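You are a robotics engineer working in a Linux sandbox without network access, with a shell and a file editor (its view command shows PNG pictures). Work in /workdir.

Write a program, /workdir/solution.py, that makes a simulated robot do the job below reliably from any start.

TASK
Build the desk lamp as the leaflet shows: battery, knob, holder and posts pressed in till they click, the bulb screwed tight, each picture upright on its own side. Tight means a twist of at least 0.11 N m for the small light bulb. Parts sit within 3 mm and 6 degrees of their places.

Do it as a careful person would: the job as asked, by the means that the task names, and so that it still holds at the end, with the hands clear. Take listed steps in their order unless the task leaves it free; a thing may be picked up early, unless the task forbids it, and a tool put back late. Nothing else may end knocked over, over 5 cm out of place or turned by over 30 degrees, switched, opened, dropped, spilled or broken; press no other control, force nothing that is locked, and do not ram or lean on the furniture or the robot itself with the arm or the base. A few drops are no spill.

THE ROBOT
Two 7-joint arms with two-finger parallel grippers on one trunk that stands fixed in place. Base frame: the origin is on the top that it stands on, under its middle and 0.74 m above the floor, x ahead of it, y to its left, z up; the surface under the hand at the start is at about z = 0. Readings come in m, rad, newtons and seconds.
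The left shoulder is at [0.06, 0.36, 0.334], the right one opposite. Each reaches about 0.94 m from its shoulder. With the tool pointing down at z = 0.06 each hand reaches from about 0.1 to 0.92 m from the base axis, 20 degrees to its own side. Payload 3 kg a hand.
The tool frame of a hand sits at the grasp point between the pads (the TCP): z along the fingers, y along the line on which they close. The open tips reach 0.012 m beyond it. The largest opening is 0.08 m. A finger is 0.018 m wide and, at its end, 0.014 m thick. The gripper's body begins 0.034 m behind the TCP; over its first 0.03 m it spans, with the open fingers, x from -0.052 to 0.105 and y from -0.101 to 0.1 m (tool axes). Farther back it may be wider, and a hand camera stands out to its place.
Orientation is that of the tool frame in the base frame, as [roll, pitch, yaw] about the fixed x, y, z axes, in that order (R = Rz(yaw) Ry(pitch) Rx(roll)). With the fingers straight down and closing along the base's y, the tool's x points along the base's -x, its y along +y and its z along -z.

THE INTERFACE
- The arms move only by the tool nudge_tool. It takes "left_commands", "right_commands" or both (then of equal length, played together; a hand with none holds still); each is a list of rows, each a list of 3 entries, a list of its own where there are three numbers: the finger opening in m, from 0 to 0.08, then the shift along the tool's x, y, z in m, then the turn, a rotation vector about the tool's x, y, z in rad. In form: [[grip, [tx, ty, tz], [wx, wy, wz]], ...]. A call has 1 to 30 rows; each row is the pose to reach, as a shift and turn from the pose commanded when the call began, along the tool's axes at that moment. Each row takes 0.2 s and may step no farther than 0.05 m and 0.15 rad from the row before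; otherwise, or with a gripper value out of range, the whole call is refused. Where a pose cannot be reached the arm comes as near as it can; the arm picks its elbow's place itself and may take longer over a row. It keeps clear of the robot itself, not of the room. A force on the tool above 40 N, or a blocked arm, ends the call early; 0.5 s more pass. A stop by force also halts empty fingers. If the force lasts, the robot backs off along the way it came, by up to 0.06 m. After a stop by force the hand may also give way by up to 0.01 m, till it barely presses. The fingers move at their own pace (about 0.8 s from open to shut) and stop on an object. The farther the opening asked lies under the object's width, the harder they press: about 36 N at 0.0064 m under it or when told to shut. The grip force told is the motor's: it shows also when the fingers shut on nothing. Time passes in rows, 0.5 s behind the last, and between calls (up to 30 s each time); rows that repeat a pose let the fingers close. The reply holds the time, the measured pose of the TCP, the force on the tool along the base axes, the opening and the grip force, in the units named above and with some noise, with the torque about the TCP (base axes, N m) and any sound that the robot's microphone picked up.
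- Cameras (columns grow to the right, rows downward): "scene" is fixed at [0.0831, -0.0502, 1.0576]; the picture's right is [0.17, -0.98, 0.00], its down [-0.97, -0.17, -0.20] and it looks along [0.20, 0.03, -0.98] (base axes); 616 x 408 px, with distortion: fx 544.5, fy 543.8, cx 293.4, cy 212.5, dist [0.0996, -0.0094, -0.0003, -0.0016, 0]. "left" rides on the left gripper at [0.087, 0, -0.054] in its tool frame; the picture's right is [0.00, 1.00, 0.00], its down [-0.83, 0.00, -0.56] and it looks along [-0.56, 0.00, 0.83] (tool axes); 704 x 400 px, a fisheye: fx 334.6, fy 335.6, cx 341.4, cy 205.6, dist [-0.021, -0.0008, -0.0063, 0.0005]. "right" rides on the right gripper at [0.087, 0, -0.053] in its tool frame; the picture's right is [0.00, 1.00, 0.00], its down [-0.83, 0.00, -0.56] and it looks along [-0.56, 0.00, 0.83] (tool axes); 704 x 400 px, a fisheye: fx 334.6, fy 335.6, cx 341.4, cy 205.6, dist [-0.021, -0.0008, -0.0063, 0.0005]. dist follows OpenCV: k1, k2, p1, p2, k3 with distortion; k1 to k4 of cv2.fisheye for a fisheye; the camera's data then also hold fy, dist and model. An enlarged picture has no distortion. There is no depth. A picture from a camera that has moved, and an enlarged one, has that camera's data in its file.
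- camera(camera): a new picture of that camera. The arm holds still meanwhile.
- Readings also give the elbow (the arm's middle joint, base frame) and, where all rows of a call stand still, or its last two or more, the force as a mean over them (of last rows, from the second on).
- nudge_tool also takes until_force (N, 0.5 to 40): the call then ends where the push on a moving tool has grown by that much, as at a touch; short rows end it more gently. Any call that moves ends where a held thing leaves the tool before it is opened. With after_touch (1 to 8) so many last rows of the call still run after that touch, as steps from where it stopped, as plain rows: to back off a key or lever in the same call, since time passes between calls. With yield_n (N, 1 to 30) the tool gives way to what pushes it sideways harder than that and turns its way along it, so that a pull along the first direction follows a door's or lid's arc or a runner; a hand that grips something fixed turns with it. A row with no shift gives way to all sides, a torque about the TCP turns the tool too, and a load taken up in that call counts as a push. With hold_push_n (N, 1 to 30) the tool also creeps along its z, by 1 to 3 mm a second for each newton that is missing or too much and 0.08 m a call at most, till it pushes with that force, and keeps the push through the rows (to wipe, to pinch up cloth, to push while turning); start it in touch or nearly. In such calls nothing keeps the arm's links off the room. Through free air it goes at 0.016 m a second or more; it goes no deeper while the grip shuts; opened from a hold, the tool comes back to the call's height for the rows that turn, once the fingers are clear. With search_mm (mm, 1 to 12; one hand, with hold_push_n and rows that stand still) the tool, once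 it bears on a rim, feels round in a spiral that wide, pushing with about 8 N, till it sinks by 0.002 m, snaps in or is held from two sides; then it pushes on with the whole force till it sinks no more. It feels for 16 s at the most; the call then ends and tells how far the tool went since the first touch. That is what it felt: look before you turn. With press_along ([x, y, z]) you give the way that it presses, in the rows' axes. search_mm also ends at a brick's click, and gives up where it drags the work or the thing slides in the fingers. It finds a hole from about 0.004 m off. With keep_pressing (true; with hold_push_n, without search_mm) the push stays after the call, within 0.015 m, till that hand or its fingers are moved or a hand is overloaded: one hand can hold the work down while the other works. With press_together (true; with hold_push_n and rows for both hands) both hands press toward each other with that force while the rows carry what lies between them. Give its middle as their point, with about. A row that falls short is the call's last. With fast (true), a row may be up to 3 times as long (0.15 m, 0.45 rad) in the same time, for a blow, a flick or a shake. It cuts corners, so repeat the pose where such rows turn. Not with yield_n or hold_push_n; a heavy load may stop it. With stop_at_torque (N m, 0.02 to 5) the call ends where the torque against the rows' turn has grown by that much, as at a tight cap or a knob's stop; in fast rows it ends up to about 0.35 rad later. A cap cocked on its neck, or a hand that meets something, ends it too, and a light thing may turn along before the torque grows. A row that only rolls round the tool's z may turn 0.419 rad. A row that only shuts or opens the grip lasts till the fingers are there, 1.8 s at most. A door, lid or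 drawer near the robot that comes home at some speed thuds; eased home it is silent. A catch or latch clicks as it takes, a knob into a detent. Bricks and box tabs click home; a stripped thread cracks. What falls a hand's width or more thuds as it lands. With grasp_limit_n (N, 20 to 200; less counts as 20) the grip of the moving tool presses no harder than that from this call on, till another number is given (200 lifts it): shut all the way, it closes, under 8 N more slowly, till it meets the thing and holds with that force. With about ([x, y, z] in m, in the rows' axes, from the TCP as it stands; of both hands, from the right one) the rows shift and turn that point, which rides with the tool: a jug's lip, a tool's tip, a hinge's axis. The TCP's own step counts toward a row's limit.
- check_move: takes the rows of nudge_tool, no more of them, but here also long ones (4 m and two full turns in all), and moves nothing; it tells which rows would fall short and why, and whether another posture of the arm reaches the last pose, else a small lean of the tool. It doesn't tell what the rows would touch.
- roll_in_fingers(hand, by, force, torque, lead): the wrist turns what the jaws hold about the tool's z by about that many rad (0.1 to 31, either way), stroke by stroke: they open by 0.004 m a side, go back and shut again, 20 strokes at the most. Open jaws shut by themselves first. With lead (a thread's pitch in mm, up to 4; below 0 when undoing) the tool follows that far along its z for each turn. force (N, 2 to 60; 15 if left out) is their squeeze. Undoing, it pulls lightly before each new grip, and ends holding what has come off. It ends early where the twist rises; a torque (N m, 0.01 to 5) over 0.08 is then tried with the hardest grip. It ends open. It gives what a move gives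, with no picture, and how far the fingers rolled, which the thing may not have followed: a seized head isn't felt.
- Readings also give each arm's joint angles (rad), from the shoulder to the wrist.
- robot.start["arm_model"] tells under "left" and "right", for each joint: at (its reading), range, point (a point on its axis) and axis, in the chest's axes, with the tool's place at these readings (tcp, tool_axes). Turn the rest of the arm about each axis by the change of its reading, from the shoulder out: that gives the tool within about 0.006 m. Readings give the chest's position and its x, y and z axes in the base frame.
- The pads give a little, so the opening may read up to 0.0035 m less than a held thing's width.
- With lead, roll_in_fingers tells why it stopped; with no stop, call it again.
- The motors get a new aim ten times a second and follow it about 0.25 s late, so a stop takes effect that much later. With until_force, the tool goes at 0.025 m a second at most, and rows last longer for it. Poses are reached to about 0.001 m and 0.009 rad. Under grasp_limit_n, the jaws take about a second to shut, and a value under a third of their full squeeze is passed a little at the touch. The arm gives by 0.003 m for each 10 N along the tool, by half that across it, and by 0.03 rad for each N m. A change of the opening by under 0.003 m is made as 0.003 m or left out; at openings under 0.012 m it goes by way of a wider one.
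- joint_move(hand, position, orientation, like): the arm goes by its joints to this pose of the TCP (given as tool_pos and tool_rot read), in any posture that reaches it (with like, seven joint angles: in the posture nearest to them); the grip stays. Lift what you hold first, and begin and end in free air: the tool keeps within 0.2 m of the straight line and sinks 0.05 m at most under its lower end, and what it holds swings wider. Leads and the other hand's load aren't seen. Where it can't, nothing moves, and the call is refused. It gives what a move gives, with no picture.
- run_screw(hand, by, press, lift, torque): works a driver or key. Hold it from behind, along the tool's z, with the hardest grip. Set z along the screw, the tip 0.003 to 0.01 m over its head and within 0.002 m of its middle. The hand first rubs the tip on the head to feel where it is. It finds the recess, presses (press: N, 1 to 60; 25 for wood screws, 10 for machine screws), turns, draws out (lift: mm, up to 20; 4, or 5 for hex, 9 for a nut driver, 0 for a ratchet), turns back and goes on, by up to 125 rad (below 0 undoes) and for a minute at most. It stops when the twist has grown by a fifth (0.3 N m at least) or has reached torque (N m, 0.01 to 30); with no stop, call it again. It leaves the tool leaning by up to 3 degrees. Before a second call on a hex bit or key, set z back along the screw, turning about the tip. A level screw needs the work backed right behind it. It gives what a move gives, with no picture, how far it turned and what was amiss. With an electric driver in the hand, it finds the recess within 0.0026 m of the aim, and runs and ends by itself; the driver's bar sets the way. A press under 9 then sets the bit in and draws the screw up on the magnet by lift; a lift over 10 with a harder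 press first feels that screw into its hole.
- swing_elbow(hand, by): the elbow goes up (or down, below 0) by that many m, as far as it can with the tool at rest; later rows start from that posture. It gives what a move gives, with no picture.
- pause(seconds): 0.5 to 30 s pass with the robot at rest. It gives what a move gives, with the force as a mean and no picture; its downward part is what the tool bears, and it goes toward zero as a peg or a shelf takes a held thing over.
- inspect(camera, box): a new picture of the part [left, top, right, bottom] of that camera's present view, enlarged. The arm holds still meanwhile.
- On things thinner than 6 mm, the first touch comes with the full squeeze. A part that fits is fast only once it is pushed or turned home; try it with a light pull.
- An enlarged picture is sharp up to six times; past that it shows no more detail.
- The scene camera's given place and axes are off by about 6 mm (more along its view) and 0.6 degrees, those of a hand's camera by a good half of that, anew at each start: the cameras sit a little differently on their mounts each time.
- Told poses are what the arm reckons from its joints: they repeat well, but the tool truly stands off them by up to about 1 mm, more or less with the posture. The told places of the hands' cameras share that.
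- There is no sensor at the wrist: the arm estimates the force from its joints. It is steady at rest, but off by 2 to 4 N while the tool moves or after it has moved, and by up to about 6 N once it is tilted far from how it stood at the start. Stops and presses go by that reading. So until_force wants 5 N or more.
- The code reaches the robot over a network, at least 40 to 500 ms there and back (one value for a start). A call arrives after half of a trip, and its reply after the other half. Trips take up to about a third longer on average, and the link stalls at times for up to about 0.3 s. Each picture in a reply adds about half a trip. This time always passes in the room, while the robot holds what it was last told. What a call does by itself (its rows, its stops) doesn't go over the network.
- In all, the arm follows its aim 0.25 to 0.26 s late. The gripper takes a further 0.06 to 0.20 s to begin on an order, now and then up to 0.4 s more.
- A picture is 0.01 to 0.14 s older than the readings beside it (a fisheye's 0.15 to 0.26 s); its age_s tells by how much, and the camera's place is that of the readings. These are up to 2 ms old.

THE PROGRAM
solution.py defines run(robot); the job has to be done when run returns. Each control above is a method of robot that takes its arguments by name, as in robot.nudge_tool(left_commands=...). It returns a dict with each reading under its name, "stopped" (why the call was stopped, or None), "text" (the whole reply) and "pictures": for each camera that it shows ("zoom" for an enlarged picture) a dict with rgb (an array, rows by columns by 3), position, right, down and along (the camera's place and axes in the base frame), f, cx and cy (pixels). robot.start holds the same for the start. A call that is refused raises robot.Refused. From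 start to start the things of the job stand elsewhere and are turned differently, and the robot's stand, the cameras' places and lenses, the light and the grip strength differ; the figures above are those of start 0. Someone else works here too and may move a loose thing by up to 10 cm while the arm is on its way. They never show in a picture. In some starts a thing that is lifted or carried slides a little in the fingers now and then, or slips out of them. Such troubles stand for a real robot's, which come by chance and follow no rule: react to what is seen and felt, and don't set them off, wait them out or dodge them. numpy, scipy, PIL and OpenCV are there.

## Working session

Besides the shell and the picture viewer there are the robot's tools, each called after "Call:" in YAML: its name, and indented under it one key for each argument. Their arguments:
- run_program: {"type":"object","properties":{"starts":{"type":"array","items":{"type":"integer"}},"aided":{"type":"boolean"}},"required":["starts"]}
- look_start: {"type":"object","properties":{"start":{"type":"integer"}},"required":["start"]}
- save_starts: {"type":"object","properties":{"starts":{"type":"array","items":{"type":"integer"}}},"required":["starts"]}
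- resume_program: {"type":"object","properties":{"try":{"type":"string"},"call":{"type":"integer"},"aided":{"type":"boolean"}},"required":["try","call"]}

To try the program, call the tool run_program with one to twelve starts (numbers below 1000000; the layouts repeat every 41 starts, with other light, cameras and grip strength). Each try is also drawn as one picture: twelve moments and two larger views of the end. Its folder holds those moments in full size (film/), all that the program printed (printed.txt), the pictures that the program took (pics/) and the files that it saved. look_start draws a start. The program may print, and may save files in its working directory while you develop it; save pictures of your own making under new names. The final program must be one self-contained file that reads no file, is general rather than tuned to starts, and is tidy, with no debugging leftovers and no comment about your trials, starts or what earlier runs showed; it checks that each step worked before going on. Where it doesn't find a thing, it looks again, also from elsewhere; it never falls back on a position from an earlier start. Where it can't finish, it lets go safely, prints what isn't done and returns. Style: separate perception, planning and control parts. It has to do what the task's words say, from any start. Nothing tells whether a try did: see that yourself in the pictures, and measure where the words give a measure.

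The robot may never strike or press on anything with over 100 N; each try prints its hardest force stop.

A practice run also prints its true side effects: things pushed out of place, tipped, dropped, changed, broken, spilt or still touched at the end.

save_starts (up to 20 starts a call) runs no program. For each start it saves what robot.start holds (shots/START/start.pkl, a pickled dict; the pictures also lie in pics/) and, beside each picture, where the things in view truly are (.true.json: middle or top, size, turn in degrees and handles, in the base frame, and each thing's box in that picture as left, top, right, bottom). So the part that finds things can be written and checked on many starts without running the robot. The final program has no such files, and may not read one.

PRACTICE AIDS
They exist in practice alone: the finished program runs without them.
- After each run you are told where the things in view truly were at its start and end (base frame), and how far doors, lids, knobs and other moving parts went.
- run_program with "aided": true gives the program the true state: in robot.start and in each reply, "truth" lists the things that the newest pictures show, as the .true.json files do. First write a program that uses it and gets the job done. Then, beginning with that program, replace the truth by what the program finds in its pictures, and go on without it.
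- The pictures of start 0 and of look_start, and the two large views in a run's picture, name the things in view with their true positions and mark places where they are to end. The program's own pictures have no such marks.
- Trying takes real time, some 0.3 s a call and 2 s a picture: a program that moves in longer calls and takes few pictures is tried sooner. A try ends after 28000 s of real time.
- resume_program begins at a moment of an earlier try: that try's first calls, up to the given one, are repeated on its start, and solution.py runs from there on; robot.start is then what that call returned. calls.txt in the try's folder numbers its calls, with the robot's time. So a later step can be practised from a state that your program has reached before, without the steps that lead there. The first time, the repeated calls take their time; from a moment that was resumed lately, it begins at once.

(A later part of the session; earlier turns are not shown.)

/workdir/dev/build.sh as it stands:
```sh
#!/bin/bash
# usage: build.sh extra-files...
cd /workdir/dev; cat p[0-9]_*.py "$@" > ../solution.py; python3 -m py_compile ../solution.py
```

```bash
cd /workdir/dev; cat x_debug.py log.sh resume.sh dw.py t_plan.py tr.py ed.py
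```

```text
# ---- development hooks (not part of the final program) ----
import pickle, time, sys, traceback, os
np.set_printoptions(precision=2, suppress=True, linewidth=170)
_D = dict(calls=0, fits=0, crew=None, t0=time.time())
_logf = open('log.txt', 'w', buffering=1); _print0 = print
def print(*a, **k):
    _print0(*a, **k, file=_logf)
    if str(a[0]).startswith(('Stopped', 'The lamp')): _print0(*a)
def _who(n=2):
    f = sys._getframe(n); names = []
    while f and len(names) < 6:
        if f.f_code.co_name not in ('act', 'play', 'glide', 'steer', 'swing', '_act', 'rise', '_moved', 'rest', 'set_grip', '<genexpr>', '<module>', 'run', '_run', 'wrapper'): names.append(f.f_code.co_name)
        f = f.f_back
    return names[0] if names else ''
_act0 = Link.act
def _act(self, control, **a):
    _D['calls'] += 1
    r = _act0(self, control, **a)
    if r.get('truth'):
        with open('truth.pkl', 'ab') as f: pickle.dump((_D['calls'], r['truth']), f)
    if control == 'inspect':
        if r.get('heard'): print('     heard at inspect', r['heard'])
        return r
    hand = a.get('hand') or ('left' if 'left_commands' in a else 'right' if 'right_commands' in a else _D.get('hand', 'left'))
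    _D['hand'] = hand
    extra = {k: v[:60] if isinstance(v, str) else v for k, v in r.items() if k not in _D.setdefault('keys', set(self.robot.start)) and k not in ('truth',) and 'mean force' not in k and 'joints allow' not in k and not k.startswith('stopped')}
    opts = {k: v for k, v in a.items() if k not in ('left_commands', 'right_commands', 'position', 'orientation', 'like', 'hand', 'seconds')}
    rows = a.get(hand + '_commands')
    print('%4d %6.1f %-9s %-5s %-10s' % (_D['calls'], r['clock'], _who(), hand, control[:10]), np.array(r[hand + '_tool_pos']) * 1e3, 'F', np.array(r[hand + '_force']).round(1),
          'Mz %.2f w %.1f g %.0f' % (r[hand + '_torque'][2], r[hand + '_grip_width'] * 1e3, r[hand + '_grasp_force']),
          ('rows %d %s' % (len(rows), np.r_[rows[-1][1], rows[-1][2]] * 1e3)) if rows else '', opts or '', extra or '', (r['stopped'] or '').replace('the force on the tool changed by as much as was asked', 'force').split('; the commanded')[0])
    with open('texts.txt', 'a') as f: f.write('--- %d %s\n%s\n' % (_D['calls'], control, r['text']))
    return r
Link.act = _act
_snap0 = Eye.snap
def _snap(self, *a, **k):
    v = _snap0(self, *a, **k); v.call = _D['calls']; v.hand = self.arm.hand; v.tool = self.arm.pose
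    return v
Eye.snap = _snap
def _name(shape):
    for k, v in list(globals().items()) + list(PANELS.items()):
        if v is shape: return k
    return shape.pieces and [(type(p).__name__, p.points, p.colour, p.traced) for p in shape.pieces]
_refine0 = refine
def refine(views, thing, frame, spread, reach, blockers=()):
    pose, match = _refine0(views, thing, frame, spread, reach, blockers)
    who = sys._getframe(1).f_code.co_name
    who = sys._getframe(2).f_code.co_name if who == 'settle' else who
    if who not in ('spot', 'find_leaflet', 'in_fingers', 'in_seat'): _record(who, views, thing, frame, spread, reach, blockers, pose, match)
    return pose, match
_inf0 = in_fingers
def in_fingers(view, held, tool, spread=IN_HAND):
    pose, match = _inf0(view, held, tool, spread); _record('gauge' if spread is IN_HAND else 'taker', [view], held, tool, spread, .002, [], pose, match); return pose, match
_ins0 = in_seat
def in_seat(view, thing, blockers):
    pose, match = _ins0(view, thing, blockers); _record('confirm', [view], thing, thing.pose, SEATED, .003, blockers, pose, match); return pose, match
def _record(who, views, thing, frame, spread, reach, blockers, pose, match):
        _D['fits'] += 1; v = views[-1]
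        d = step_of(inv(frame) @ pose @ inv(thing.pose) @ frame)
        print('     fit %d (call %d) %s %s match %.2f moved' % (_D['fits'], v.call, who, str(_name(thing.shape))[:8], match), d * 1e3)
        with open('fits.pkl', 'ab') as f:
            pickle.dump(dict(n=_D['fits'], call=v.call, who=who, shape=_name(thing.shape), prior=thing.pose, pose=pose, frame=frame, spread=spread, reach=reach, match=match,
                             blockers=[(_name(b.shape), b.pose) for b in blockers], hands=[(_name(b.shape), b.pose) for b in v.hands], cam=v.pose, f=v.f, c=v.centre, tool=v.tool,
                             balance=v.balance, jpg=cv2.imencode('.jpg', v.rgb, [cv2.IMWRITE_JPEG_QUALITY, 97])[1]), f)
_wide0 = Scout.wide_views
def _wide(self, survey):
    vs = _wide0(self, survey)
    for v in vs:
        with open('wide.pkl', 'ab') as f:
            pickle.dump(dict(call=v.call, hands=[(_name(b.shape), b.pose) for b in v.hands], cam=v.pose, f=v.f, c=v.centre, balance=v.balance, jpg=cv2.imencode('.jpg', v.rgb, [cv2.IMWRITE_JPEG_QUALITY, 97])[1]), f)
    return vs
Scout.wide_views = _wide
_run0 = run
def run(robot):
    try: _run0(robot)
    except Exception:
        print('Error', traceback.format_exc()); _print0(traceback.format_exc()[-600:])
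    print('===== end after call', _D['calls'], 'cpu %.0f real %.0f' % (time.process_time(), time.time() - _D['t0']))
_fit0 = Builder.fit
def _fit(self, part):
    _D['crew'] = self.crew
    c = self.crew
    print('=====', part.name, 'after call', _D['calls'], 'cpu %.0f real %.0f' % (time.process_time(), time.time() - _D['t0']))
    state = dict(things={n: (_name(t.shape), t.pose) for n, t in c.world.things.items()}, carriers=dict(c.world.carriers), wall=c.world.right_wall, calls=_D['calls'],
                 eyes={h: (e.mount, e.balance, {k: v for k, v in e.lens.items()}) for h, e in c.eyes.items()}, start={k: v for k, v in c.link.robot.start.items() if k != 'pictures'} if 'start' not in _D else _D['start'],
                 grips={h: a.grip for h, a in c.arms.items()}, part=part.name)
    pickle.dump(state, open('state_%s.pkl' % part.name.replace(' ', ''), 'wb'))
    return _fit0(self, part)
Builder.fit = _fit
def _shape(n): return PANELS[n] if n in PANELS else globals()[n]
def restore(robot, path):
    st = pickle.load(open(path, 'rb')); _D['start'] = st['start']; _D['calls'] = st['calls']
    now = dict(robot.start)
    robot.start.setdefault('arm_model', st['start']['arm_model'])
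    robot.start['pictures'] = {h: st['eyes'][h][2] for h in HANDS}
    for k, v in st['start'].items(): robot.start.setdefault(k, v)
    b = Builder(robot); c = b.crew
    c.link.act('pause', seconds=.5)
    for h in HANDS:
        c.eyes[h].mount, c.eyes[h].balance, _ = st['eyes'][h]; c.arms[h].grip = st['grips'][h]; c.arms[h].aim = c.arms[h].pose
    for n, (s, p) in st['things'].items(): c.world.put(n, Thing(_shape(s), p), st['carriers'][n])
    c.world.right_wall = st['wall']
    return b, [p.name for p in STEPS].index(st['part'])

#!/bin/bash
# usage: log.sh run first-call last-call     (or: log.sh run  -> setbacks only)
f=/workdir/runs/$1/log.txt; [ -f $f ] || f=/workdir/runs/$1/printed.txt
if [ -z "$2" ]; then awk '/^ *[0-9]+ +[0-9.]+ /{c=$1} /^Setback|^=====|Error/{ if ($0!=p) printf "[%s] %s; ", c, ($1=="=====" ? $2 $3 : $0); p=$0}' $f | sed 's/Setback: //g; s/after//g' | cut -c1-${W:-900}; echo; exit; fi
awk -v a=$2 -v b=$3 '/^ *[0-9]+ +[0-9.]+ /{c=$1} c>=a && c<=b' $f | grep -v "${X:-joint_move.*g [0-9]* *$\|pause}" | sed -E 's/nudge_tool //; s/stopped in row ([0-9]+) \((left|right) hand\): /STOP\1 /g; s/the force on the tool changed by as much as was asked[^{]*/force /; s/\{.STOP[^,}]*//; s/ +/ /g; s/\[ /[/g; s/until_force/uf/; s/([0-9]\.[0-9])[0-9]+([] ])/\1\2/3g' | cut -c1-${W:-190}
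#!/bin/bash
# usage: resume.sh run part [last-part] [extra files]   -> builds a solution that goes on from the saved state
cd /workdir/dev; run=$1; part=$2; last=$3; shift 3
cat > /tmp/x_resume.py <<EOF
def run(robot):
    builder, k = restore(robot, '/workdir/runs/$run/state_$part.pkl')
    for part in STEPS[k:]:
        builder.fit(part)
        if part.name.replace(' ', '') == '$last': break
    pickle.dump(0, open('end.pkl', 'wb'))
    try: Builder.fit(builder, STEPS[STEPS.index(part) + 1]) if False else None
    except Exception: pass
    for hand in HANDS: builder.crew.park(hand)
EOF
./build.sh x_debug.py /tmp/x_resume.py "$@"
python3 -c "
import pickle; print('resume at call', pickle.load(open('/workdir/runs/$run/state_$part.pkl','rb'))['calls'])"
import pickle,json,sys,time,glob
for _f in ['p0_geo','p1_shapes','p2_kit','p3_vision','p4_find','p5_plan','p6_moves']: exec(open(f'/workdir/dev/{_f}.py').read())
np.set_printoptions(precision=2,suppress=True,linewidth=170)
def _shape(n): return Shape(*[globals()[t](p/MM,c,tr) for t,p,c,tr in n]) if isinstance(n,list) else PANELS[n] if n in PANELS else globals()[n]
def state(path):
    st=pickle.load(open(path,'rb')); C={h:Chain(st['start'],h) for h in HANDS}; W=World([c.shoulder for c in C.values()])
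    for n,(s,p) in st['things'].items(): W.put(n,Thing(_shape(s),p),st['carriers'][n])
    W.right_wall=st['wall']; return W,Tactics(Planner(W,C))
def plot(W,balls=None,f='/workdir/tmp/a.png',k=800):
    im=np.full((int(.9*k),int(1.3*k),3),255,'u1'); px=lambda p:np.c_[(.65-p[:,1])*k,(.82-p[:,0])*k].astype(np.int32)
    for P,b in W.boxes()[2:]:
        c=apply(P,b); cv2.polylines(im,[cv2.convexHull(px(c))],True,(0,0,0) if c[:,2].max()>.05 else (0,140,0),1)
    for n,t in W.things.items(): cv2.putText(im,n,tuple(px(t.middle[None])[0].tolist()),0,.35,(200,0,0))
    if balls is not None:
        for b in balls: cv2.circle(im,tuple(px(b[None,:3])[0].tolist()),int(b[3]*k),(0,0,255),1)
    if f: cv2.imwrite(f,im)
    return im
PART={p.name:p for p in STEPS}
def fits(run):
    out=[]
    with open(f'/workdir/runs/{run}/fits.pkl','rb') as f:
        while True:
            try: out.append(pickle.load(f))
            except EOFError: return {o['n']:o for o in out}
def fview(o):
    return View(dict(rgb=cv2.imdecode(o['jpg'],1),f=o['f'],cx=o['c'][0],cy=o['c'][1]),o['cam'],o['balance'],[Thing(_shape(n),p) for n,p in o['hands']])
def fblock(o): return [Thing(_shape(n),p) for n,p in o['blockers']]
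def G(im,gam=.55): return (255*(im[...,::-1]/255.)**gam).astype('u1')
def draw(v,items,im=None):
    im=G(v.rgb).copy() if im is None else im
    for shape,pose,b in items:
        L=outline(v,shape,inv(v.pose)@pose,b,500)
        for p,r in zip(L.pixels,L.rim): cv2.circle(im,tuple((p*16).round().astype(int)),14,(0,255,255) if r else (255,0,255),-1,cv2.LINE_AA,4)
    return im
def tile(ims,cols,w=None):
    if w: ims=[cv2.resize(i,(w,int(w*i.shape[0]/i.shape[1])),interpolation=cv2.INTER_AREA) for i in ims]
    H=max(i.shape[0] for i in ims); Wd=max(i.shape[1] for i in ims); ims=[np.pad(i,((0,H-i.shape[0]),(0,Wd-i.shape[1]),(0,0))) for i in ims]
    while len(ims)%cols: ims.append(ims[0]*0)
    cv2.imwrite('/workdir/tmp/a.png',np.vstack([np.hstack(ims[i:i+cols]) for i in range(0,len(ims),cols)]))
def show(run,ns,cols=3,w=520):
    F=fits(run); ims=[]
    for n in ns:
        o=F[n]; v=fview(o); im=draw(v,[(_shape(o['shape']),o['pose'],fblock(o))]); cv2.putText(im,'%d %s %.2f'%(n,o['who'],o['match']),(8,28),0,.9,(255,255,255),2); ims.append(im)
    tile(ims,cols,w)
if __name__=='__main__' and len(sys.argv)>2 and sys.argv[0].endswith('dw.py'): show(sys.argv[1],eval(sys.argv[2]),*map(int,sys.argv[3:]))
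import pickle,json,sys,time
for _f in ['p0_geo','p1_shapes','p2_kit','p3_vision','p4_find','p5_plan','p6_moves']: exec(open(f'/workdir/dev/{_f}.py').read())
np.set_printoptions(precision=2,suppress=True,linewidth=170)
def tpose(t,z=0): return flat_pose(*t['centre'][:2],math.radians(t['yaw']),z)
def make(s,rng):
    st=pickle.load(open(f'/workdir/shots/{s}/start.pkl','rb')); T={}
    for c in ('scene','left','right'):
        for t in json.load(open(f'/workdir/shots/{s}/pics/000_{c}.true.json'))['things']: T[t['name']+(str(t['centre']) if 'post' in t['name'] else '')]=t
    import os
    f=f'/workdir/runs/008_start{s}/views.pkl'
    if os.path.exists(f): T.update(pickle.load(open(f,'rb'))[1])
    C={h:Chain(st,h) for h in HANDS}; W=World([c.shoulder for c in C.values()])
    def add(n,S,key,rest=np.eye(4),yaw=None):
        if key not in T: print('missing',key,end=' '); return
        t=T[key]; P=turn(z=math.radians(t['yaw']) if yaw is None else yaw)@rest
        W.put(n,Thing(S,shift(*(np.array(t['centre'])-apply(P,S.middle))[:2])@P))
    add('base',BASE,'lamp base'); add('stand',STAND,'lamp parts stand'); add('battery',BATTERY,'lamp battery'); add('knob',KNOB,'dimmer knob'); add('roof',ROOF,'lamp roof')
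    add('holder',HOLDER,'bulb holder',STANCES[HOLDER][0],rng.uniform(0,6.28)); add('bulb',BULB,'small light bulb',STANCES[BULB][0],rng.uniform(0,6.28))
    if 'stand' in W.things:
        for n,p in zip(POST_NAMES,STAND_PLACES): W.put(n,Thing(POST,W.things['stand'].pose@shift(*np.array(p)*MM)),'stand')
    else:
        for n,t in zip(POST_NAMES,[t for k,t in T.items() if 'post' in k]): W.put(n,Thing(POST,tpose(t,.018)),'stand')
    ps={n:t for n in PANELS for k,t in T.items() if n in k}
    for n,t in ps.items(): W.put(n,Thing(PANELS[n],tpose(t,.004)),'rack')
    if len(ps)==4: W.put('rack',Thing(RACK,flat_pose(*np.mean([t['centre'][:2] for t in ps.values()],0),math.radians(t['yaw']))))
    t=T['lamp leaflet']; W.put('leaflet',Thing(LEAFLET,tpose(t)@shift(0,-.093,.006)@turn(x=math.pi/3)))
    return W,Tactics(Planner(W,C))
if __name__=='__main__':
  for s in eval(sys.argv[1]):
    W,K=make(s,np.random.default_rng(s)); line=[]; t0=time.time()
    for part in STEPS:
        if part.name not in W.things: continue
        fin=K.final_grasps(part); txt=part.name[:6]+':'
        for it in range(3):
            r,ch=K.pick(part,W.things[part.name].pose,fin)
            if r is None: txt+='NOPICK'; break
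            txt+='%s%.1f'%(r.hand[0],r.cost)+('/%d°'%math.degrees(lean_of(r.tool@FINGERS_DOWN)) if lean_of(r.tool@FINGERS_DOWN)>.05 else '')
            W.take(part.name); h,g=r.hand,r.grasp
            if ch==2:
                p=K.resting_place(part,h,g,fin)
                if p is None: txt+='NOREST'; break
                W.put(part.name,Thing(part.shape,p.pose)); txt+='_'; continue
            if ch==1:
                m=K.meeting(part,h,g,fin)
                if m is None: txt+='NOMEET'; break
                txt+='(z%d,%.2f,%.1f)'%(g.pose[2,3]*1e3,m[1].tool[2,3],m[0].cost+m[1].cost); h,g=m[1].hand,m[1].grasp
            se=cheapest(K.seatings(part,h,[g])); txt+='>%.1f'%se.cost; break
        W.put(part.name,Thing(part.shape,W.things['base'].pose@part.seats[0]),'base'); line.append(txt)
    print(s,' '.join(line),'%.0fs'%(time.time()-t0),flush=True)
import pickle,sys,numpy as np
def truths(run):
    out=[]
    with open(f'/workdir/runs/{run}/truth.pkl','rb') as f:
        while True:
            try: out.append(pickle.load(f))
            except EOFError: return out
if __name__=='__main__':
  for run in sys.argv[1:]:
    T=truths(run); last={}; ev={}
    for call,tr in T:
        things=tr if isinstance(tr,list) else tr.get('things',tr)
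        for t in things:
            n=t['name']
            if 'post' in n: continue
            c=np.array(t.get('centre',t.get('top',[0,0,0])))*1e3
            if n in last and np.linalg.norm(c-last[n])>3: ev.setdefault(n,[]).append('%d:%s'%(call,c.round().astype(int).tolist()))
            elif n not in last: ev.setdefault(n,[]).append('%d:%s'%(call,c.round().astype(int).tolist()))
            else: continue
            last[n]=c
    print('--',run)
    for n,e in ev.items():
        if len(e)>1: print(' ',n[:22],' '.join(e[:3]).replace(', ',','),'...',e[-1].replace(', ',',') if len(e)>3 else '')
def sub(f,*pairs):
    s=open('/workdir/dev/'+f).read()
    for a,b in pairs:
        assert s.count(a)==1,(f,a,s.count(a))
        s=s.replace(a,b)
    open('/workdir/dev/'+f,'w').write(s)
def cut(f,first,last,new):
    """replace from the text `first` up to (not including) the text `last` (None: the end)"""
    s=open('/workdir/dev/'+f).read()
    assert s.count(first)==1,(f,first,s.count(first))
    a=s.index(first); b=len(s) if last is None else s.index(last,a+1)
    open('/workdir/dev/'+f,'w').write(s[:a]+new+s[b:])
```

```bash
cd /workdir/dev; ./build.sh x_debug.py
```

```text
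(no output)
```

Call:
run_program:
  starts: [0,1,2,3]
  aided: true

```text
start 0: the program ran to its end; ended at 876 s after 451 calls; force stops 0; side effects: none; picture: runs/020_start0/film.png
truly, at the start (base frame, m): lamp base middle [0.305, 0.003, 0.018], turned 52.0 degrees; green tree panel middle [0.414, 0.423, 0.059], turned -86.0 degrees; blue rocket panel middle [0.427, 0.259, 0.059], turned -86.0 degrees; yellow star panel middle [0.433, 0.178, 0.059], turned -86.0 degrees; red heart panel middle [0.418, 0.341, 0.059], turned -86.0 degrees; lamp roof middle [0.231, 0.255, 0.012], turned 115.0 degrees; corner post middle [0.356, -0.197, 0.072], turned -97.0 degrees; corner post middle [0.349, -0.249, 0.072], turned -97.0 degrees; corner post middle [0.343, -0.3, 0.072], turned -97.0 degrees; corner post middle [0.337, -0.352, 0.072], turned -97.0 degrees; bulb holder middle [0.471, 0.008, 0.014], turned 163.0 degrees; small light bulb middle [0.495, -0.146, 0.014], turned -75.0 degrees; lamp battery middle [0.079, -0.183, 0.009], turned 120.0 degrees; dimmer knob middle [0.419, -0.277, 0.009], turned -51.0 degrees; lamp leaflet middle [0.652, -0.013, 0.133], turned -90.0 degrees; lamp parts stand middle [0.311, -0.27, 0.009], turned -97.0 degrees
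truly, at the end (base frame, m): lamp base middle [0.342, -0.021, 0.018], turned 53.0 degrees; green tree panel middle [0.414, 0.423, 0.059], turned -86.0 degrees; blue rocket panel middle [0.427, 0.259, 0.059], turned -86.0 degrees; yellow star panel middle [0.433, 0.178, 0.059], turned -86.0 degrees; red heart panel middle [0.418, 0.341, 0.059], turned -86.0 degrees; lamp roof middle [0.231, 0.255, 0.012], turned 115.0 degrees; corner post middle [0.356, -0.197, 0.072], turned -97.0 degrees; corner post middle [0.349, -0.249, 0.072], turned -97.0 degrees; corner post middle [0.343, -0.3, 0.072], turned -97.0 degrees; corner post middle [0.337, -0.352, 0.072], turned -97.0 degrees; bulb holder middle [0.471, 0.008, 0.014], turned 163.0 degrees; small light bulb middle [0.495, -0.146, 0.014], turned -75.0 degrees; lamp battery middle [0.077, -0.183, 0.009], turned 120.0 degrees; dimmer knob middle [0.419, -0.277, 0.009], turned -51.0 degrees
Stopped, because the battery couldn't be fitted. Not fitted: battery, knob, holder, bulb, post 1, post 2, post 3, post 4, tree, rocket, star, heart, roof.

start 1: the program ran to its end; ended at 943 s after 506 calls; force stops 1, the hardest at 42 N; side effects: none; picture: runs/020_start1/film.png
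truly, at the start (base frame, m): lamp base middle [0.264, 0.076, 0.018], turned 99.0 degrees; green tree panel middle [0.413, 0.489, 0.059], turned -95.0 degrees; blue rocket panel middle [0.4, 0.326, 0.059], turned -95.0 degrees; yellow star panel middle [0.393, 0.244, 0.059], turned -95.0 degrees; red heart panel middle [0.404, 0.408, 0.059], turned -95.0 degrees; lamp roof middle [0.215, 0.332, 0.012], turned 157.0 degrees; corner post middle [0.438, -0.087, 0.072], turned -90.0 degrees; corner post middle [0.438, -0.139, 0.072], turned -90.0 degrees; corner post middle [0.438, -0.191, 0.072], turned -90.0 degrees; corner post middle [0.438, -0.243, 0.072], turned -90.0 degrees; bulb holder middle [0.504, -0.019, 0.014], turned 105.0 degrees; small light bulb middle [0.48, 0.089, 0.014], turned -61.0 degrees; lamp battery middle [0.25, 0.191, 0.009], turned 160.0 degrees; dimmer knob middle [0.171, -0.101, 0.009], turned 165.0 degrees; panel stand middle [0.402, 0.367, 0.01], turned -95.0 degrees; lamp leaflet middle [0.66, 0.11, 0.133], turned -90.0 degrees
truly, at the end (base frame, m): lamp base middle [0.263, 0.079, 0.018], turned 97.0 degrees; green tree panel middle [0.413, 0.489, 0.059], turned -95.0 degrees; blue rocket panel middle [0.4, 0.326, 0.059], turned -95.0 degrees; yellow star panel middle [0.393, 0.244, 0.059], turned -95.0 degrees; red heart panel middle [0.404, 0.408, 0.059], turned -95.0 degrees; lamp roof middle [0.215, 0.332, 0.012], turned 157.0 degrees; corner post middle [0.438, -0.087, 0.072], turned -90.0 degrees; corner post middle [0.438, -0.139, 0.072], turned -90.0 degrees; corner post middle [0.438, -0.191, 0.072], turned -90.0 degrees; corner post middle [0.438, -0.243, 0.072], turned -90.0 degrees; bulb holder middle [0.233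, 0.076, 0.028], turned 4.0 degrees; small light bulb middle [0.233, 0.076, 0.068], turned -80.0 degrees; lamp battery middle [0.323, 0.061, 0.029], turned 97.0 degrees; dimmer knob middle [0.317, 0.121, 0.033], turned -161.0 degrees
Stopped, because the bulb couldn't be fitted. Not fitted: bulb, post 1, post 2, post 3, post 4, tree, rocket, star, heart, roof.

start 2: the program ran to its end; ended at 1016 s after 528 calls; force stops 4, the hardest at 63 N; side effects: none; picture: runs/020_start2/film.png
truly, at the start (base frame, m): lamp base middle [0.399, 0.085, 0.018], turned 65.0 degrees; green tree panel middle [0.357, 0.521, 0.059], turned -69.0 degrees; blue rocket panel middle [0.417, 0.368, 0.059], turned -69.0 degrees; yellow star panel middle [0.446, 0.291, 0.059], turned -69.0 degrees; red heart panel middle [0.384, 0.443, 0.059], turned -69.0 degrees; lamp roof middle [0.154, 0.131, 0.012], turned 5.0 degrees; corner post middle [0.411, -0.078, 0.072], turned -86.0 degrees; corner post middle [0.415, -0.13, 0.072], turned -86.0 degrees; corner post middle [0.419, -0.182, 0.072], turned -86.0 degrees; corner post middle [0.423, -0.233, 0.072], turned -86.0 degrees; bulb holder middle [0.486, -0.076, 0.014], turned -110.0 degrees; small light bulb middle [0.591, -0.213, 0.014], turned -6.0 degrees; lamp battery middle [0.244, -0.077, 0.009], turned 35.0 degrees; dimmer knob middle [0.215, -0.215, 0.009], turned 90.0 degrees; lamp leaflet middle [0.635, 0.152, 0.133], turned -89.0 degrees; lamp parts stand middle [0.382, -0.158, 0.009], turned -86.0 degrees
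truly, at the end (base frame, m): lamp base middle [0.396, 0.076, 0.018], turned 71.0 degrees; green tree panel middle [0.357, 0.521, 0.059], turned -69.0 degrees; blue rocket panel middle [0.417, 0.368, 0.059], turned -69.0 degrees; yellow star panel middle [0.446, 0.291, 0.059], turned -69.0 degrees; red heart panel middle [0.384, 0.443, 0.059], turned -69.0 degrees; lamp roof middle [0.154, 0.131, 0.012], turned 5.0 degrees; corner post middle [0.411, -0.078, 0.072], turned -86.0 degrees; corner post middle [0.415, -0.13, 0.072], turned -86.0 degrees; corner post middle [0.419, -0.182, 0.072], turned -86.0 degrees; corner post middle [0.423, -0.233, 0.072], turned -86.0 degrees; bulb holder middle [0.364, 0.091, 0.034], turned -110.0 degrees; small light bulb middle [0.356, 0.107, 0.071], turned -155.0 degrees; lamp battery middle [0.443, 0.033, 0.029], turned 71.0 degrees; dimmer knob middle [0.462, 0.091, 0.033], turned -170.0 degrees
Stopped, because the bulb couldn't be fitted. Not fitted: bulb, post 1, post 2, post 3, post 4, tree, rocket, star, heart, roof.

start 3: the program ran to its end; ended at 772 s after 412 calls; force stops 4, the hardest at 43 N; side effects: none; picture: runs/020_start3/film.png
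truly, at the start (base frame, m): lamp base middle [0.368, 0.014, 0.018], turned -93.0 degrees; green tree panel middle [0.483, 0.397, 0.059], turned -92.0 degrees; blue rocket panel middle [0.477, 0.233, 0.059], turned -92.0 degrees; yellow star panel middle [0.473, 0.151, 0.059], turned -92.0 degrees; red heart panel middle [0.477, 0.315, 0.059], turned -92.0 degrees; lamp roof middle [0.186, 0.211, 0.012], turned -62.0 degrees; corner post middle [0.368, -0.208, 0.072], turned -83.0 degrees; corner post middle [0.375, -0.259, 0.072], turned -83.0 degrees; corner post middle [0.382, -0.311, 0.072], turned -83.0 degrees; corner post middle [0.389, -0.363, 0.072], turned -83.0 degrees; bulb holder middle [0.139, -0.006, 0.014], turned -157.0 degrees; small light bulb middle [0.467, -0.2, 0.014], turned 25.0 degrees; lamp battery middle [0.344, -0.086, 0.009], turned -7.0 degrees; dimmer knob middle [0.188, -0.145, 0.009], turned 165.0 degrees; lamp leaflet middle [0.645, 0.046, 0.133], turned -91.0 degrees; panel stand middle [0.477, 0.274, 0.01], turned -92.0 degrees
truly, at the end (base frame, m): lamp base middle [0.356, 0.0, 0.018], turned -90.0 degrees; green tree panel middle [0.483, 0.397, 0.059], turned -92.0 degrees; blue rocket panel middle [0.477, 0.233, 0.059], turned -92.0 degrees; yellow star panel middle [0.473, 0.151, 0.059], turned -92.0 degrees; red heart panel middle [0.477, 0.315, 0.059], turned -92.0 degrees; lamp roof middle [0.186, 0.211, 0.012], turned -62.0 degrees; corner post middle [0.368, -0.208, 0.072], turned -83.0 degrees; corner post middle [0.375, -0.259, 0.072], turned -83.0 degrees; corner post middle [0.382, -0.311, 0.072], turned -83.0 degrees; corner post middle [0.389, -0.363, 0.072], turned -83.0 degrees; bulb holder middle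 [0.139, -0.006, 0.014], turned -157.0 degrees; small light bulb middle [0.467, -0.2, 0.014], turned 25.0 degrees; lamp battery middle [0.345, -0.086, 0.009], turned -7.0 degrees; dimmer knob middle [0.188, -0.145, 0.009], turned 165.0 degrees
Stopped, because the battery couldn't be fitted. Not fitted: battery, knob, holder, bulb, post 1, post 2, post 3, post 4, tree, rocket, star, heart, roof.
```

```bash
cd /workdir/dev; for s in 0 1 2 3; do echo "## $s"; W=1500 ./log.sh 020_start$s; done
```

```text
## 0
[63] battery; [101] the battery didn't go in; [451] end; 

## 1
[64] battery; [118] knob; [164] holder; [236] bulb; [427] the bulb doesn't come tight; [459] there is no way on with the bulb; [506] end; 

## 2
[64] battery; [114] knob; [151] holder; [248] the holder didn't go in; [282] bulb; [298] the bulb slipped out of the fingers; [463] the bulb doesn't come tight; [465] stopped (left hand): the force on the tool passed its limit at 63 N (the readings are from  the stop); the commanded pose is now the measured one; [466] stopped (left hand): the force on the tool passed its limit at 56 N (the readings are from  the stop); the commanded pose is now the measured one; [467] stopped (left hand): the force on the tool passed its limit at 58 N (the readings are from  the stop); the commanded pose is now the measured one; [498] there is no way on with the bulb; [528] end; 

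## 3
[65] battery; [99] the battery didn't go in; [412] end; 
```

```bash
cd /workdir/dev; W=220 ./log.sh 020_start0 78 125; echo; W=220 ./log.sh 020_start3 86 100
```

```text
 78 159.0 pick left [77.4 -183.6 59.6] F [0.7 2.5 0.7] Mz -0.15 w 47.8 g 36 rows 4 [-9.05 -0.0 -44.0 0. 0. 0. ] 
 79 160.2 travel left [77.7 -183.3 79.2] F [0.2 2.6 0.1] Mz -0.02 w 47.8 g 36 rows 1 [-4.02 -0.0 -19.5 0. 0. 0. ] 
 82 171.3 travel left [334.5 -52.1 77.9] F [-0.2 3.1 3.8] Mz 0.44 w 47.8 g 36 rows 6 [28.74 0.6 137.0 -0. -0. 0. ] {'uf': 10.0} 
 fit 11 (call 84) locate BASE match 0.79 moved [0.39 -0.2 0.0 -1.8 1.9 1.3]
 fit 12 (call 85) gauge BATTERY match 0.68 moved [0.55 0.0 -1.3 0.1 -0.1 4.2]
 86 175.0 line_up left [335.1 -52.1 59.4] F [-0.4 2.2 4.2] Mz 0.26 w 47.8 g 36 rows 1 [3.97 -0.0 18.0 -2.2 0.6 -2.9] {'uf': 8.0} 
 fit 13 (call 88) locate BASE match 0.73 moved [0.16 0.0 -0.0 -2.0 2.4 0.5 ]
 fit 14 (call 89) gauge BATTERY match 0.65 moved [0.04 -0.0 -0.0 1.0 -0.7 3.3]
 90 178.3 line_up left [335.1 -51.7 51.7] F [-1. 2.4 4.2] Mz 0.18 w 47.8 g 36 rows 1 [1.23 0.1 7.6 0.9 -3.9 -7.6] {'uf': 8.0} 
 92 180.4 home_in left [335. -51.5 51.4] F [-3.1 4. 3.5] Mz 0.23 w 47.8 g 36 rows 1 [0.06 0.3 0.4 -2.9 2.1 2.1] 
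 93 182.1 home_in left [335. -52.2 44.7] F [-1.4 3.6 3.4] Mz 0.30 w 47.8 g 36 rows 5 [1.24 0.0 5.8 0. -0. -0. ] 
 95 184.4 insert left [334.9 -52. 43.5] F [-1. 2.4 2.5] Mz 0.14 w 47.8 g 36 rows 1 [2.68 0.0 12.7 -0. 0. -0. ] {'uf': 8.0} STOP1 force
 96 201.5 insert left [339. -50.7 43.1] F [-2.6 8.9 10.1] Mz 0.10 w 47.8 g 36 rows 5 [0. 0. 0. 0. -0. -0.] {'hold_push_n': 28.0, 'search_mm': 2.5, 'press_along': [0.2025879972998638, 0.0015596277645382461, 0.979262820141
 98 203.6 relax left [341.4 -51. 42.9] F [-5.1 4.3 8.5] Mz -0.01 w 47.8 g 36 rows 1 [2.5 -3.52 -0.1 3.3 -4.9 21.5] 
 fit 15 (call 100) gauge BATTERY match 0.67 moved [-0.03 0.0 -0.2 0.5 24.7 -0.8 ]
 101 206.4 insert left [342.8 -50.3 52.7] F [-0.7 2.3 0.4] Mz -0.06 w 47.8 g 35 rows 1 [-2.55 -0. -12.0 0. -0. -0. ] 
Setback: the battery didn't go in
 fit 16 (call 104) locate BASE match 0.13 moved [1.91 -0.8 -0.0 0.6 0.6 0.5]
 fit 17 (call 106) locate BASE match 0.78 moved [-0.02 -0.1 0.3 -0.0 3.6 1.0]
 fit 18 (call 107) gauge BATTERY match 0.68 moved [-0.04 0.0 0.1 1.3 -9.1 -0.3]
 108 212.5 line_up left [343.1 -50.6 59. ] F [-0.9 3.2 2.6] Mz 0.13 w 47.8 g 35 rows 1 [10.08 -5.3 17.1 -3.9 7.4 -1.3] {'uf': 8.0} 
 fit 19 (call 110) locate BASE match 0.77 moved [0.09 0.3 0.0 -1.2 1.6 0.3]
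 fit 20 (call 111) gauge BATTERY match 0.67 moved [0.01 -0.0 0.0 0.8 -1.7 2.9]
 fit 21 (call 114) locate BASE match 0.81 moved [0.09 -0.5 -0.1 -0.6 1.9 -0.5]
 fit 22 (call 115) gauge BATTERY match 0.67 moved [-0.04 0.0 0.0 -0.5 -0.6 -1.6]
 116 219.6 line_up left [343.4 -50.8 59.8] F [1.2 3.7 2.7] Mz 0.10 w 47.8 g 36 rows 1 [4.36 -0.0 18. 0.9 3.4 -4.2] {'uf': 8.0} 
 fit 23 (call 118) locate BASE match 0.78 moved [-0.06 0.2 0.1 -1.0 2.1 0.4 ]
 fit 24 (call 119) gauge BATTERY match 0.68 moved [-0.02 0.0 -0.0 0.6 3.7 -2.5]
 120 222.9 line_up left [343.2 -50.8 51.6] F [-0.9 2.2 4.2] Mz 0.09 w 47.8 g 36 rows 1 [1.64 0.4 8.3 -4.8 -5.1 8.6] {'uf': 8.0} 
 122 224.9 home_in left [343.1 -50.7 51.5] F [-1. 2.1 4.3] Mz 0.08 w 47.8 g 36 rows 1 [0.06 0.2 -0.0 0.2 -0.1 -0.1] 
 123 226.6 home_in left [343.1 -51.2 45.2] F [-0.6 2.8 2.1] Mz 0.11 w 47.8 g 36 rows 5 [1.34 0.0 5.8 0. -0. 0. ] 
 125 228.9 insert left [342.9 -51.1 43.6] F [0.3 3. 2.4] Mz 0.09 w 47.8 g 36 rows 1 [2.9 0.02 12.6 -0. 0. -0. ] {'uf': 8.0} STOP1 force

 88 175.1 line_up left [312.1 42.4 52.5] F [0.1 -1.5 -0.9] Mz -0.05 w 47.9 g 29 rows 1 [0.1 0.25 8.0 5.4 -0.5 -0.6] {'uf': 8.0} 
 90 176.9 home_in left [312.2 42.3 52.3] F [0.5 -1. -0.9] Mz -0.09 w 47.9 g 29 rows 1 [-0.22 0.0 0.0 3.4 -0.5 -0.6] 
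 91 178.4 home_in left [312. 42.2 46.3] F [0.2 -1.2 -0.5] Mz -0.26 w 47.9 g 29 rows 5 [0.16 0.0 6. -0. 0. -0. ] 
 93 180.5 insert left [311.9 42.1 44.4] F [-0.4 -1. 0. ] Mz -0.09 w 47.9 g 29 rows 1 [0.35 0.1 12.9 -0. -0. -0. ] {'uf': 8.0} STOP1 force
 94 188.4 insert left [312.6 43.6 42.2] F [-1.3 -1.3 1. ] Mz -0.03 w 47.9 g 29 rows 5 [0. 0. 0. -0. 0. -0.] {'hold_push_n': 28.0, 'search_mm': 2.5, 'press_along': [0.025997070765676533, 0.012588064814587508, 0.9995827594
 96 190.2 relax left [312.5 43.6 42.2] F [-0.9 -1.1 0.9] Mz -0.03 w 47.9 g 29 rows 1 [0. -0. 0. 0. -0. -0.] {'stops so far': '1, the hardest at 40 N'} 
 fit 15 (call 98) gauge BATTERY match 0.67 moved [0.02 -0.0 -0.6 -2.0 11.3 -1.0]
 99 192.6 insert left [312.1 43.7 55. ] F [-1.1 -2.5 -2.6] Mz -0.06 w 47.9 g 29 rows 1 [-0.19 -0.1 -13.5 0. -0. -0. ] {'stops so far': '1, the hardest at 40 N'} 
Setback: the battery didn't go in
 100 193.7 travel left joint_move [311.9 42.6 78.7] F [0.4 -2.7 -3.7] Mz -0.13 w 47.9 g 30 {'stops so far': '1, the hardest at 40 N'} 
```

```bash
cd /workdir/dev; W=230 ./log.sh 020_start1 270 345 | cut -c1-230 | grep -v "joint_move"
```

```text
 271 506.1 travel left [482.8 30.7 214. ] F [-0.5 1.6 -0.4] Mz 0.00 w 60.3 g 0 rows 5 [0.14 0. -140. -0. 0. -0. ] {'stops so far': '1, the hardest at 42 N'} 
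 273 513.5 travel left [483.4 26.1 74. ] F [-0.4 0.7 0.9] Mz 0.15 w 60.3 g 0 rows 6 [-0.3 -0.07 140. -0. -0. 0. ] {'uf': 10.0} {'stops so far': '1, the hardest at 42 N'} 
 274 514.3 pick left [483.3 26.2 73.9] F [-0.3 0.7 1. ] Mz 0.16 w 60.3 g 0 rows 1 [0. -0. -0. -0. -0. 0.] {'stops so far': '1, the hardest at 42 N'} 
 fit 40 (call 276) locate BULB match 0.72 moved [-0.27 -0.2 0.2 0.2 -1.9 -3.4]
 277 517.5 close_on left [483.6 25.6 48.6] F [-0.4 0.2 0.2] Mz 0.34 w 24.1 g 0 rows 2 [-0.35 0.3 25.0 -1.1 4.0 2.6] {'uf': 8.0} {'stops so far': '1, the hardest at 42 N'} 
 279 520.9 close_on left [482.7 26.3 14. ] F [-0.1 1.6 1.2] Mz 0.33 w 24.1 g 0 rows 2 [-0.33 -0.1 34.6 -0.9 4.0 4.6] {'uf': 8.0} {'stops so far': '1, the hardest at 42 N'} 
 280 522.0 close_on left [483. 26.2 14.1] F [-0.1 1.3 0.9] Mz 0.30 w 12.4 g 31 rows 1 [0. -0. 0. -0. -0. -0.] {'stops so far': '1, the hardest at 42 N'} 
 282 524.6 pick left [482.9 26. 58.9] F [-0.8 1.8 -1.4] Mz -0.02 w 12.4 g 32 rows 4 [0.18 0.0 -45. -0. -0. -0. ] {'stops so far': '1, the hardest at 42 N'} 
 283 527.2 travel left [481.7 25.7 219.1] F [-1.5 0.6 -1. ] Mz -0.11 w 12.4 g 33 rows 6 [0.65 0.0 -160. -0. -0. -0. ] {'stops so far': '1, the hardest at 42 N'} 
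 285 531.9 travel left [483.2 119.6 189.7] F [-1.9 0.5 1.5] Mz 0.23 w 12.4 g 32 rows 2 [22.26 -15.7 29.2 0. -0. 0. ] {'uf': 10.0} {'stops so far': '1, the hardest at 42 N'} 
 287 534.3 hand_over left [482.3 78.4 146.1] F [-2.2 1.8 -0.6] Mz 0.06 w 12.4 g 32 rows 3 [-0.01 0.1 59.8 -3.1 -2.7 -3.7] {'stops so far': '1, the hardest at 42 N'} 
 290 541.0 travel right [426. 37.1 214. ] F [-2.7 -1.1 -1.1] Mz 0.06 w 39.9 g 0 rows 1 [11.17 7.8 14.6 -0. 0. 0. ] {'uf': 10.0} {'stops so far': '1, the hardest at 42 N'} 
 291 542.1 hand_over right [426. 37.1 213.9] F [-2.9 -1.1 -0.8] Mz 0.06 w 60.1 g 0 rows 1 [0. 0. 0. -0. 0. 0.] {'stops so far': '1, the hardest at 42 N'} 
 fit 41 (call 293) gauge BULB match 0.36 moved [-2.12 -0.1 2.1 -0.0 -44.4 8.2]
 fit 42 (call 294) taker BULB match 0.61 moved [1.11 -0.5 -2.6 1.1 47.3 -4.1]
 295 546.2 close_on right [439.6 46.9 195.4] F [-0.6 -2.7 -2.3] Mz 0.15 w 46.0 g 0 rows 1 [-0.1 0.45 24.3 5.1 -2.2 -0.9] {'uf': 8.0} {'stops so far': '1, the hardest at 42 N'} 
 297 549.4 close_on right [459.5 59.9 170.8] F [1.8 -1.8 -1.3] Mz 0.36 w 46.0 g 0 rows 2 [0. 0.25 34.6 -3.0 2.3 1.2] {'uf': 8.0} {'stops so far': '1, the hardest at 42 N'} 
 298 551.0 close_on right [459.2 60. 170.7] F [1.2 -1.9 -0.9] Mz 0.32 w 33.2 g 32 rows 1 [-0. 0. 0. 0. 0. -0.] {'stops so far': '1, the hardest at 42 N'} 
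 300 553.3 let_go left [482.3 79.1 145.9] F [-1.9 1.6 -0.3] Mz -0.01 w 23.3 g 0 rows 1 [0. -0. 0. -0. 0. 0.] {'stops so far': '1, the hardest at 42 N'} 
 301 554.5 let_go left [482.6 120.6 189.7] F [-0.8 0.3 -1.3] Mz -0.08 w 23.3 g 0 rows 3 [-0. 0. -60. -0. 0. 0.] {'stops so far': '1, the hardest at 42 N'} 
 302 556.2 travel left [483. 120. 229.8] F [-1.2 1.3 -0.1] Mz -0.20 w 23.3 g 0 rows 2 [-22.26 15.7 -29.2 -0. 0. 0. ] {'stops so far': '1, the hardest at 42 N'} 
 304 562.0 travel right [458.8 60.4 210.2] F [0.2 -0.9 -3.4] Mz -0.04 w 33.2 g 32 rows 2 [-22.31 -15.7 -29.2 0. 0. -0. ] {'stops so far': '1, the hardest at 42 N'} 
 307 572.2 travel right [233.5 76.6 127.6] F [0.7 0.4 0.9] Mz -0.12 w 33.2 g 32 rows 5 [-0.21 -0.5 120. 0. -0. -0. ] {'uf': 10.0} {'stops so far': '1, the hardest at 42 N'} 
 fit 43 (call 309) locate BASE match 0.80 moved [0.02 -0.0 0.1 -1.0 -0.3 -1.3]
 fit 44 (call 310) gauge BULB match 0.79 moved [-0.13 -0.0 0.2 0.6 2.2 -0.4]
 311 575.8 line_up right [233.4 76.4 109.2] F [1.6 1.6 -0.2] Mz -0.07 w 33.2 g 32 rows 1 [0.2 -0.16 18.8 0.6 3.2 2.3] {'uf': 8.0} {'stops so far': '1, the hardest at 42 N'} 
 fit 45 (call 313) locate BASE match 0.80 moved [-0.25 -0.3 0.1 -1.5 0.6 0.2]
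 fit 46 (call 314) gauge BULB match 0.80 moved [0.06 0. -0.0 -0.7 -2.5 -0.2]
 315 579.0 line_up right [233.5 76.6 100.4] F [2.2 0.1 -1.9] Mz -0.08 w 33.2 g 32 rows 1 [0.1 -0.08 8.4 -3.9 -2.4 2.2] {'uf': 8.0} {'stops so far': '1, the hardest at 42 N'} 
 317 581.1 home_in right [233.4 76.6 100.3] F [2.4 0.9 -2.4] Mz -0.16 w 33.2 g 32 rows 1 [0.02 -0.3 -0.3 9.3 0.5 -6.7 ] {'stops so far': '1, the hardest at 42 N'} 
 318 582.8 home_in right [232.5 76.4 95. ] F [1.4 0.2 -1.9] Mz -0.15 w 33.2 g 32 rows 5 [-0.02 -0.0 6. 0. 0. 0. ] {'stops so far': '1, the hardest at 42 N'} 
 320 585.6 home_in right [233.7 76.4 94.4] F [2.4 0.3 -0.6] Mz -0.01 w 33.2 g 32 rows 5 [-0.56 0.3 -0. -0. 0. 0. ] {'stops so far': '1, the hardest at 42 N'} 
 322 588.5 home_in right [233.6 76.3 94.5] F [1.8 2. -1.3] Mz -0.08 w 33.2 g 32 rows 5 [0.24 0.0 0. -0. 0. 0. ] {'stops so far': '1, the hardest at 42 N'} 
 324 591.1 insert right [233.6 76.1 84.7] F [1.1 -1.1 -0.2] Mz 0.04 w 33.2 g 32 rows 1 [-0.05 -0.0 19. -0. 0. 0. ] {'uf': 8.0} {'stops so far': '1, the hardest at 42 N'} STOP1 force
 326 593.1 relax right [233.6 76.1 84.7] F [1.2 -1.3 -0.6] Mz 0.04 w 33.2 g 32 rows 1 [0. 0. 0. -0. -0. -0.] {'stops so far': '1, the hardest at 42 N'} 
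 327 594.3 screw right [233.6 76.1 84.7] F [1.6 -0.7 -0.7] Mz 0.04 w 44.1 g 0 rows 1 [0. 0. 0. -0. -0. -0.] {'stops so far': '1, the hardest at 42 N'} 
 329 598.8 screw right [233.1 76.7 84.5] F [1.3 -0.1 -2.7] Mz -0.07 w 44.1 g 0 rows 21 [0.4 -0.06 0.4 -3.4 -1.2 2065.7] {'right hand out of reach, approached as far as the arm can': "row 13 (row 13: the arm would meet the robot's 
 331 600.9 screw right [233.2 76.4 84.5] F [1.3 0.6 -3. ] Mz -0.08 w 44.1 g 0 rows 9 [-0.19 0.1 0.2 -0.2 -4.4 850.7] {'right hand out of reach, approached as far as the arm can': "row 1 (row 1: the arm would meet the robot's body;
 332 602.1 screw right [233.1 76.4 84.5] F [0.9 -0.4 -3. ] Mz -0.08 w 33.2 g 32 rows 1 [0. 0. 0. -0. 0. -0.] {'stops so far': '1, the hardest at 42 N'} 
 334 604.1 screw right [233.1 76.4 84.5] F [1.8 -0.7 -0.5] Mz -0.08 w 33.2 g 32 rows 29 [0. 0. 0. 0. 0. 1400.] {'hold_push_n': 12.0, 'stop_at_torque': 0.25} {'right hand out of reach, approached as far as the arm can': "row 1 (row
 335 605.0 screw right [233.2 76.4 84.5] F [1.7 -0.7 -0.2] Mz -0.08 w 33.2 g 32 rows 29 [0. 0. 0. 0. 0. 1400.] {'hold_push_n': 12.0, 'stop_at_torque': 0.25} {'right hand out of reach, approached as far as the arm can': "row 1 (row
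 336 605.9 screw right [233.2 76.4 84.5] F [1.7 -0.4 -0.2] Mz -0.08 w 33.2 g 32 rows 29 [0. 0. 0. -0. 0. 1400.] {'hold_push_n': 12.0, 'stop_at_torque': 0.25} {'right hand out of reach, approached as far as the arm can': "row 1 (ro
 338 608.1 screw right [233.2 76.4 83.5] F [1.8 0.1 -3.9] Mz -0.04 w 44.1 g 0 rows 1 [-0. 0. 0. -0. 0. -0.] {'stops so far': '1, the hardest at 42 N'} 
 340 610.2 screw right [233.2 76.4 83.6] F [2. 0.2 -4. ] Mz -0.04 w 44.1 g 0 rows 17 [-0.19 0.1 -0.6 -2.9 -3.4 1629.7] {'right hand out of reach, approached as far as the arm can': "row 1 (row 1: the arm would meet the robot's bod
 342 612.3 screw right [233.2 76.4 83.6] F [1.8 0.1 -4.1] Mz -0.05 w 44.1 g 0 rows 17 [-0.19 0.0 -0.6 -2.9 -3.4 1629.7] {'right hand out of reach, approached as far as the arm can': "row 1 (row 1: the arm would meet the robot's bo
 343 613.9 screw right [233.2 76.4 83.5] F [2. 0.2 -4.1] Mz -0.05 w 33.2 g 32 rows 1 [0. 0. 0. 0. 0. 0.] {'stops so far': '1, the hardest at 42 N'} 
 345 615.9 screw right [233.2 76.4 83.5] F [2.1 0.3 -4.1] Mz -0.04 w 33.2 g 32 rows 29 [0. 0. 0. 0. 0. 1550.] {'hold_push_n': 12.0, 'stop_at_torque': 0.25} {'right hand out of reach, approached as far as the arm can': "row 1 (row 
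```

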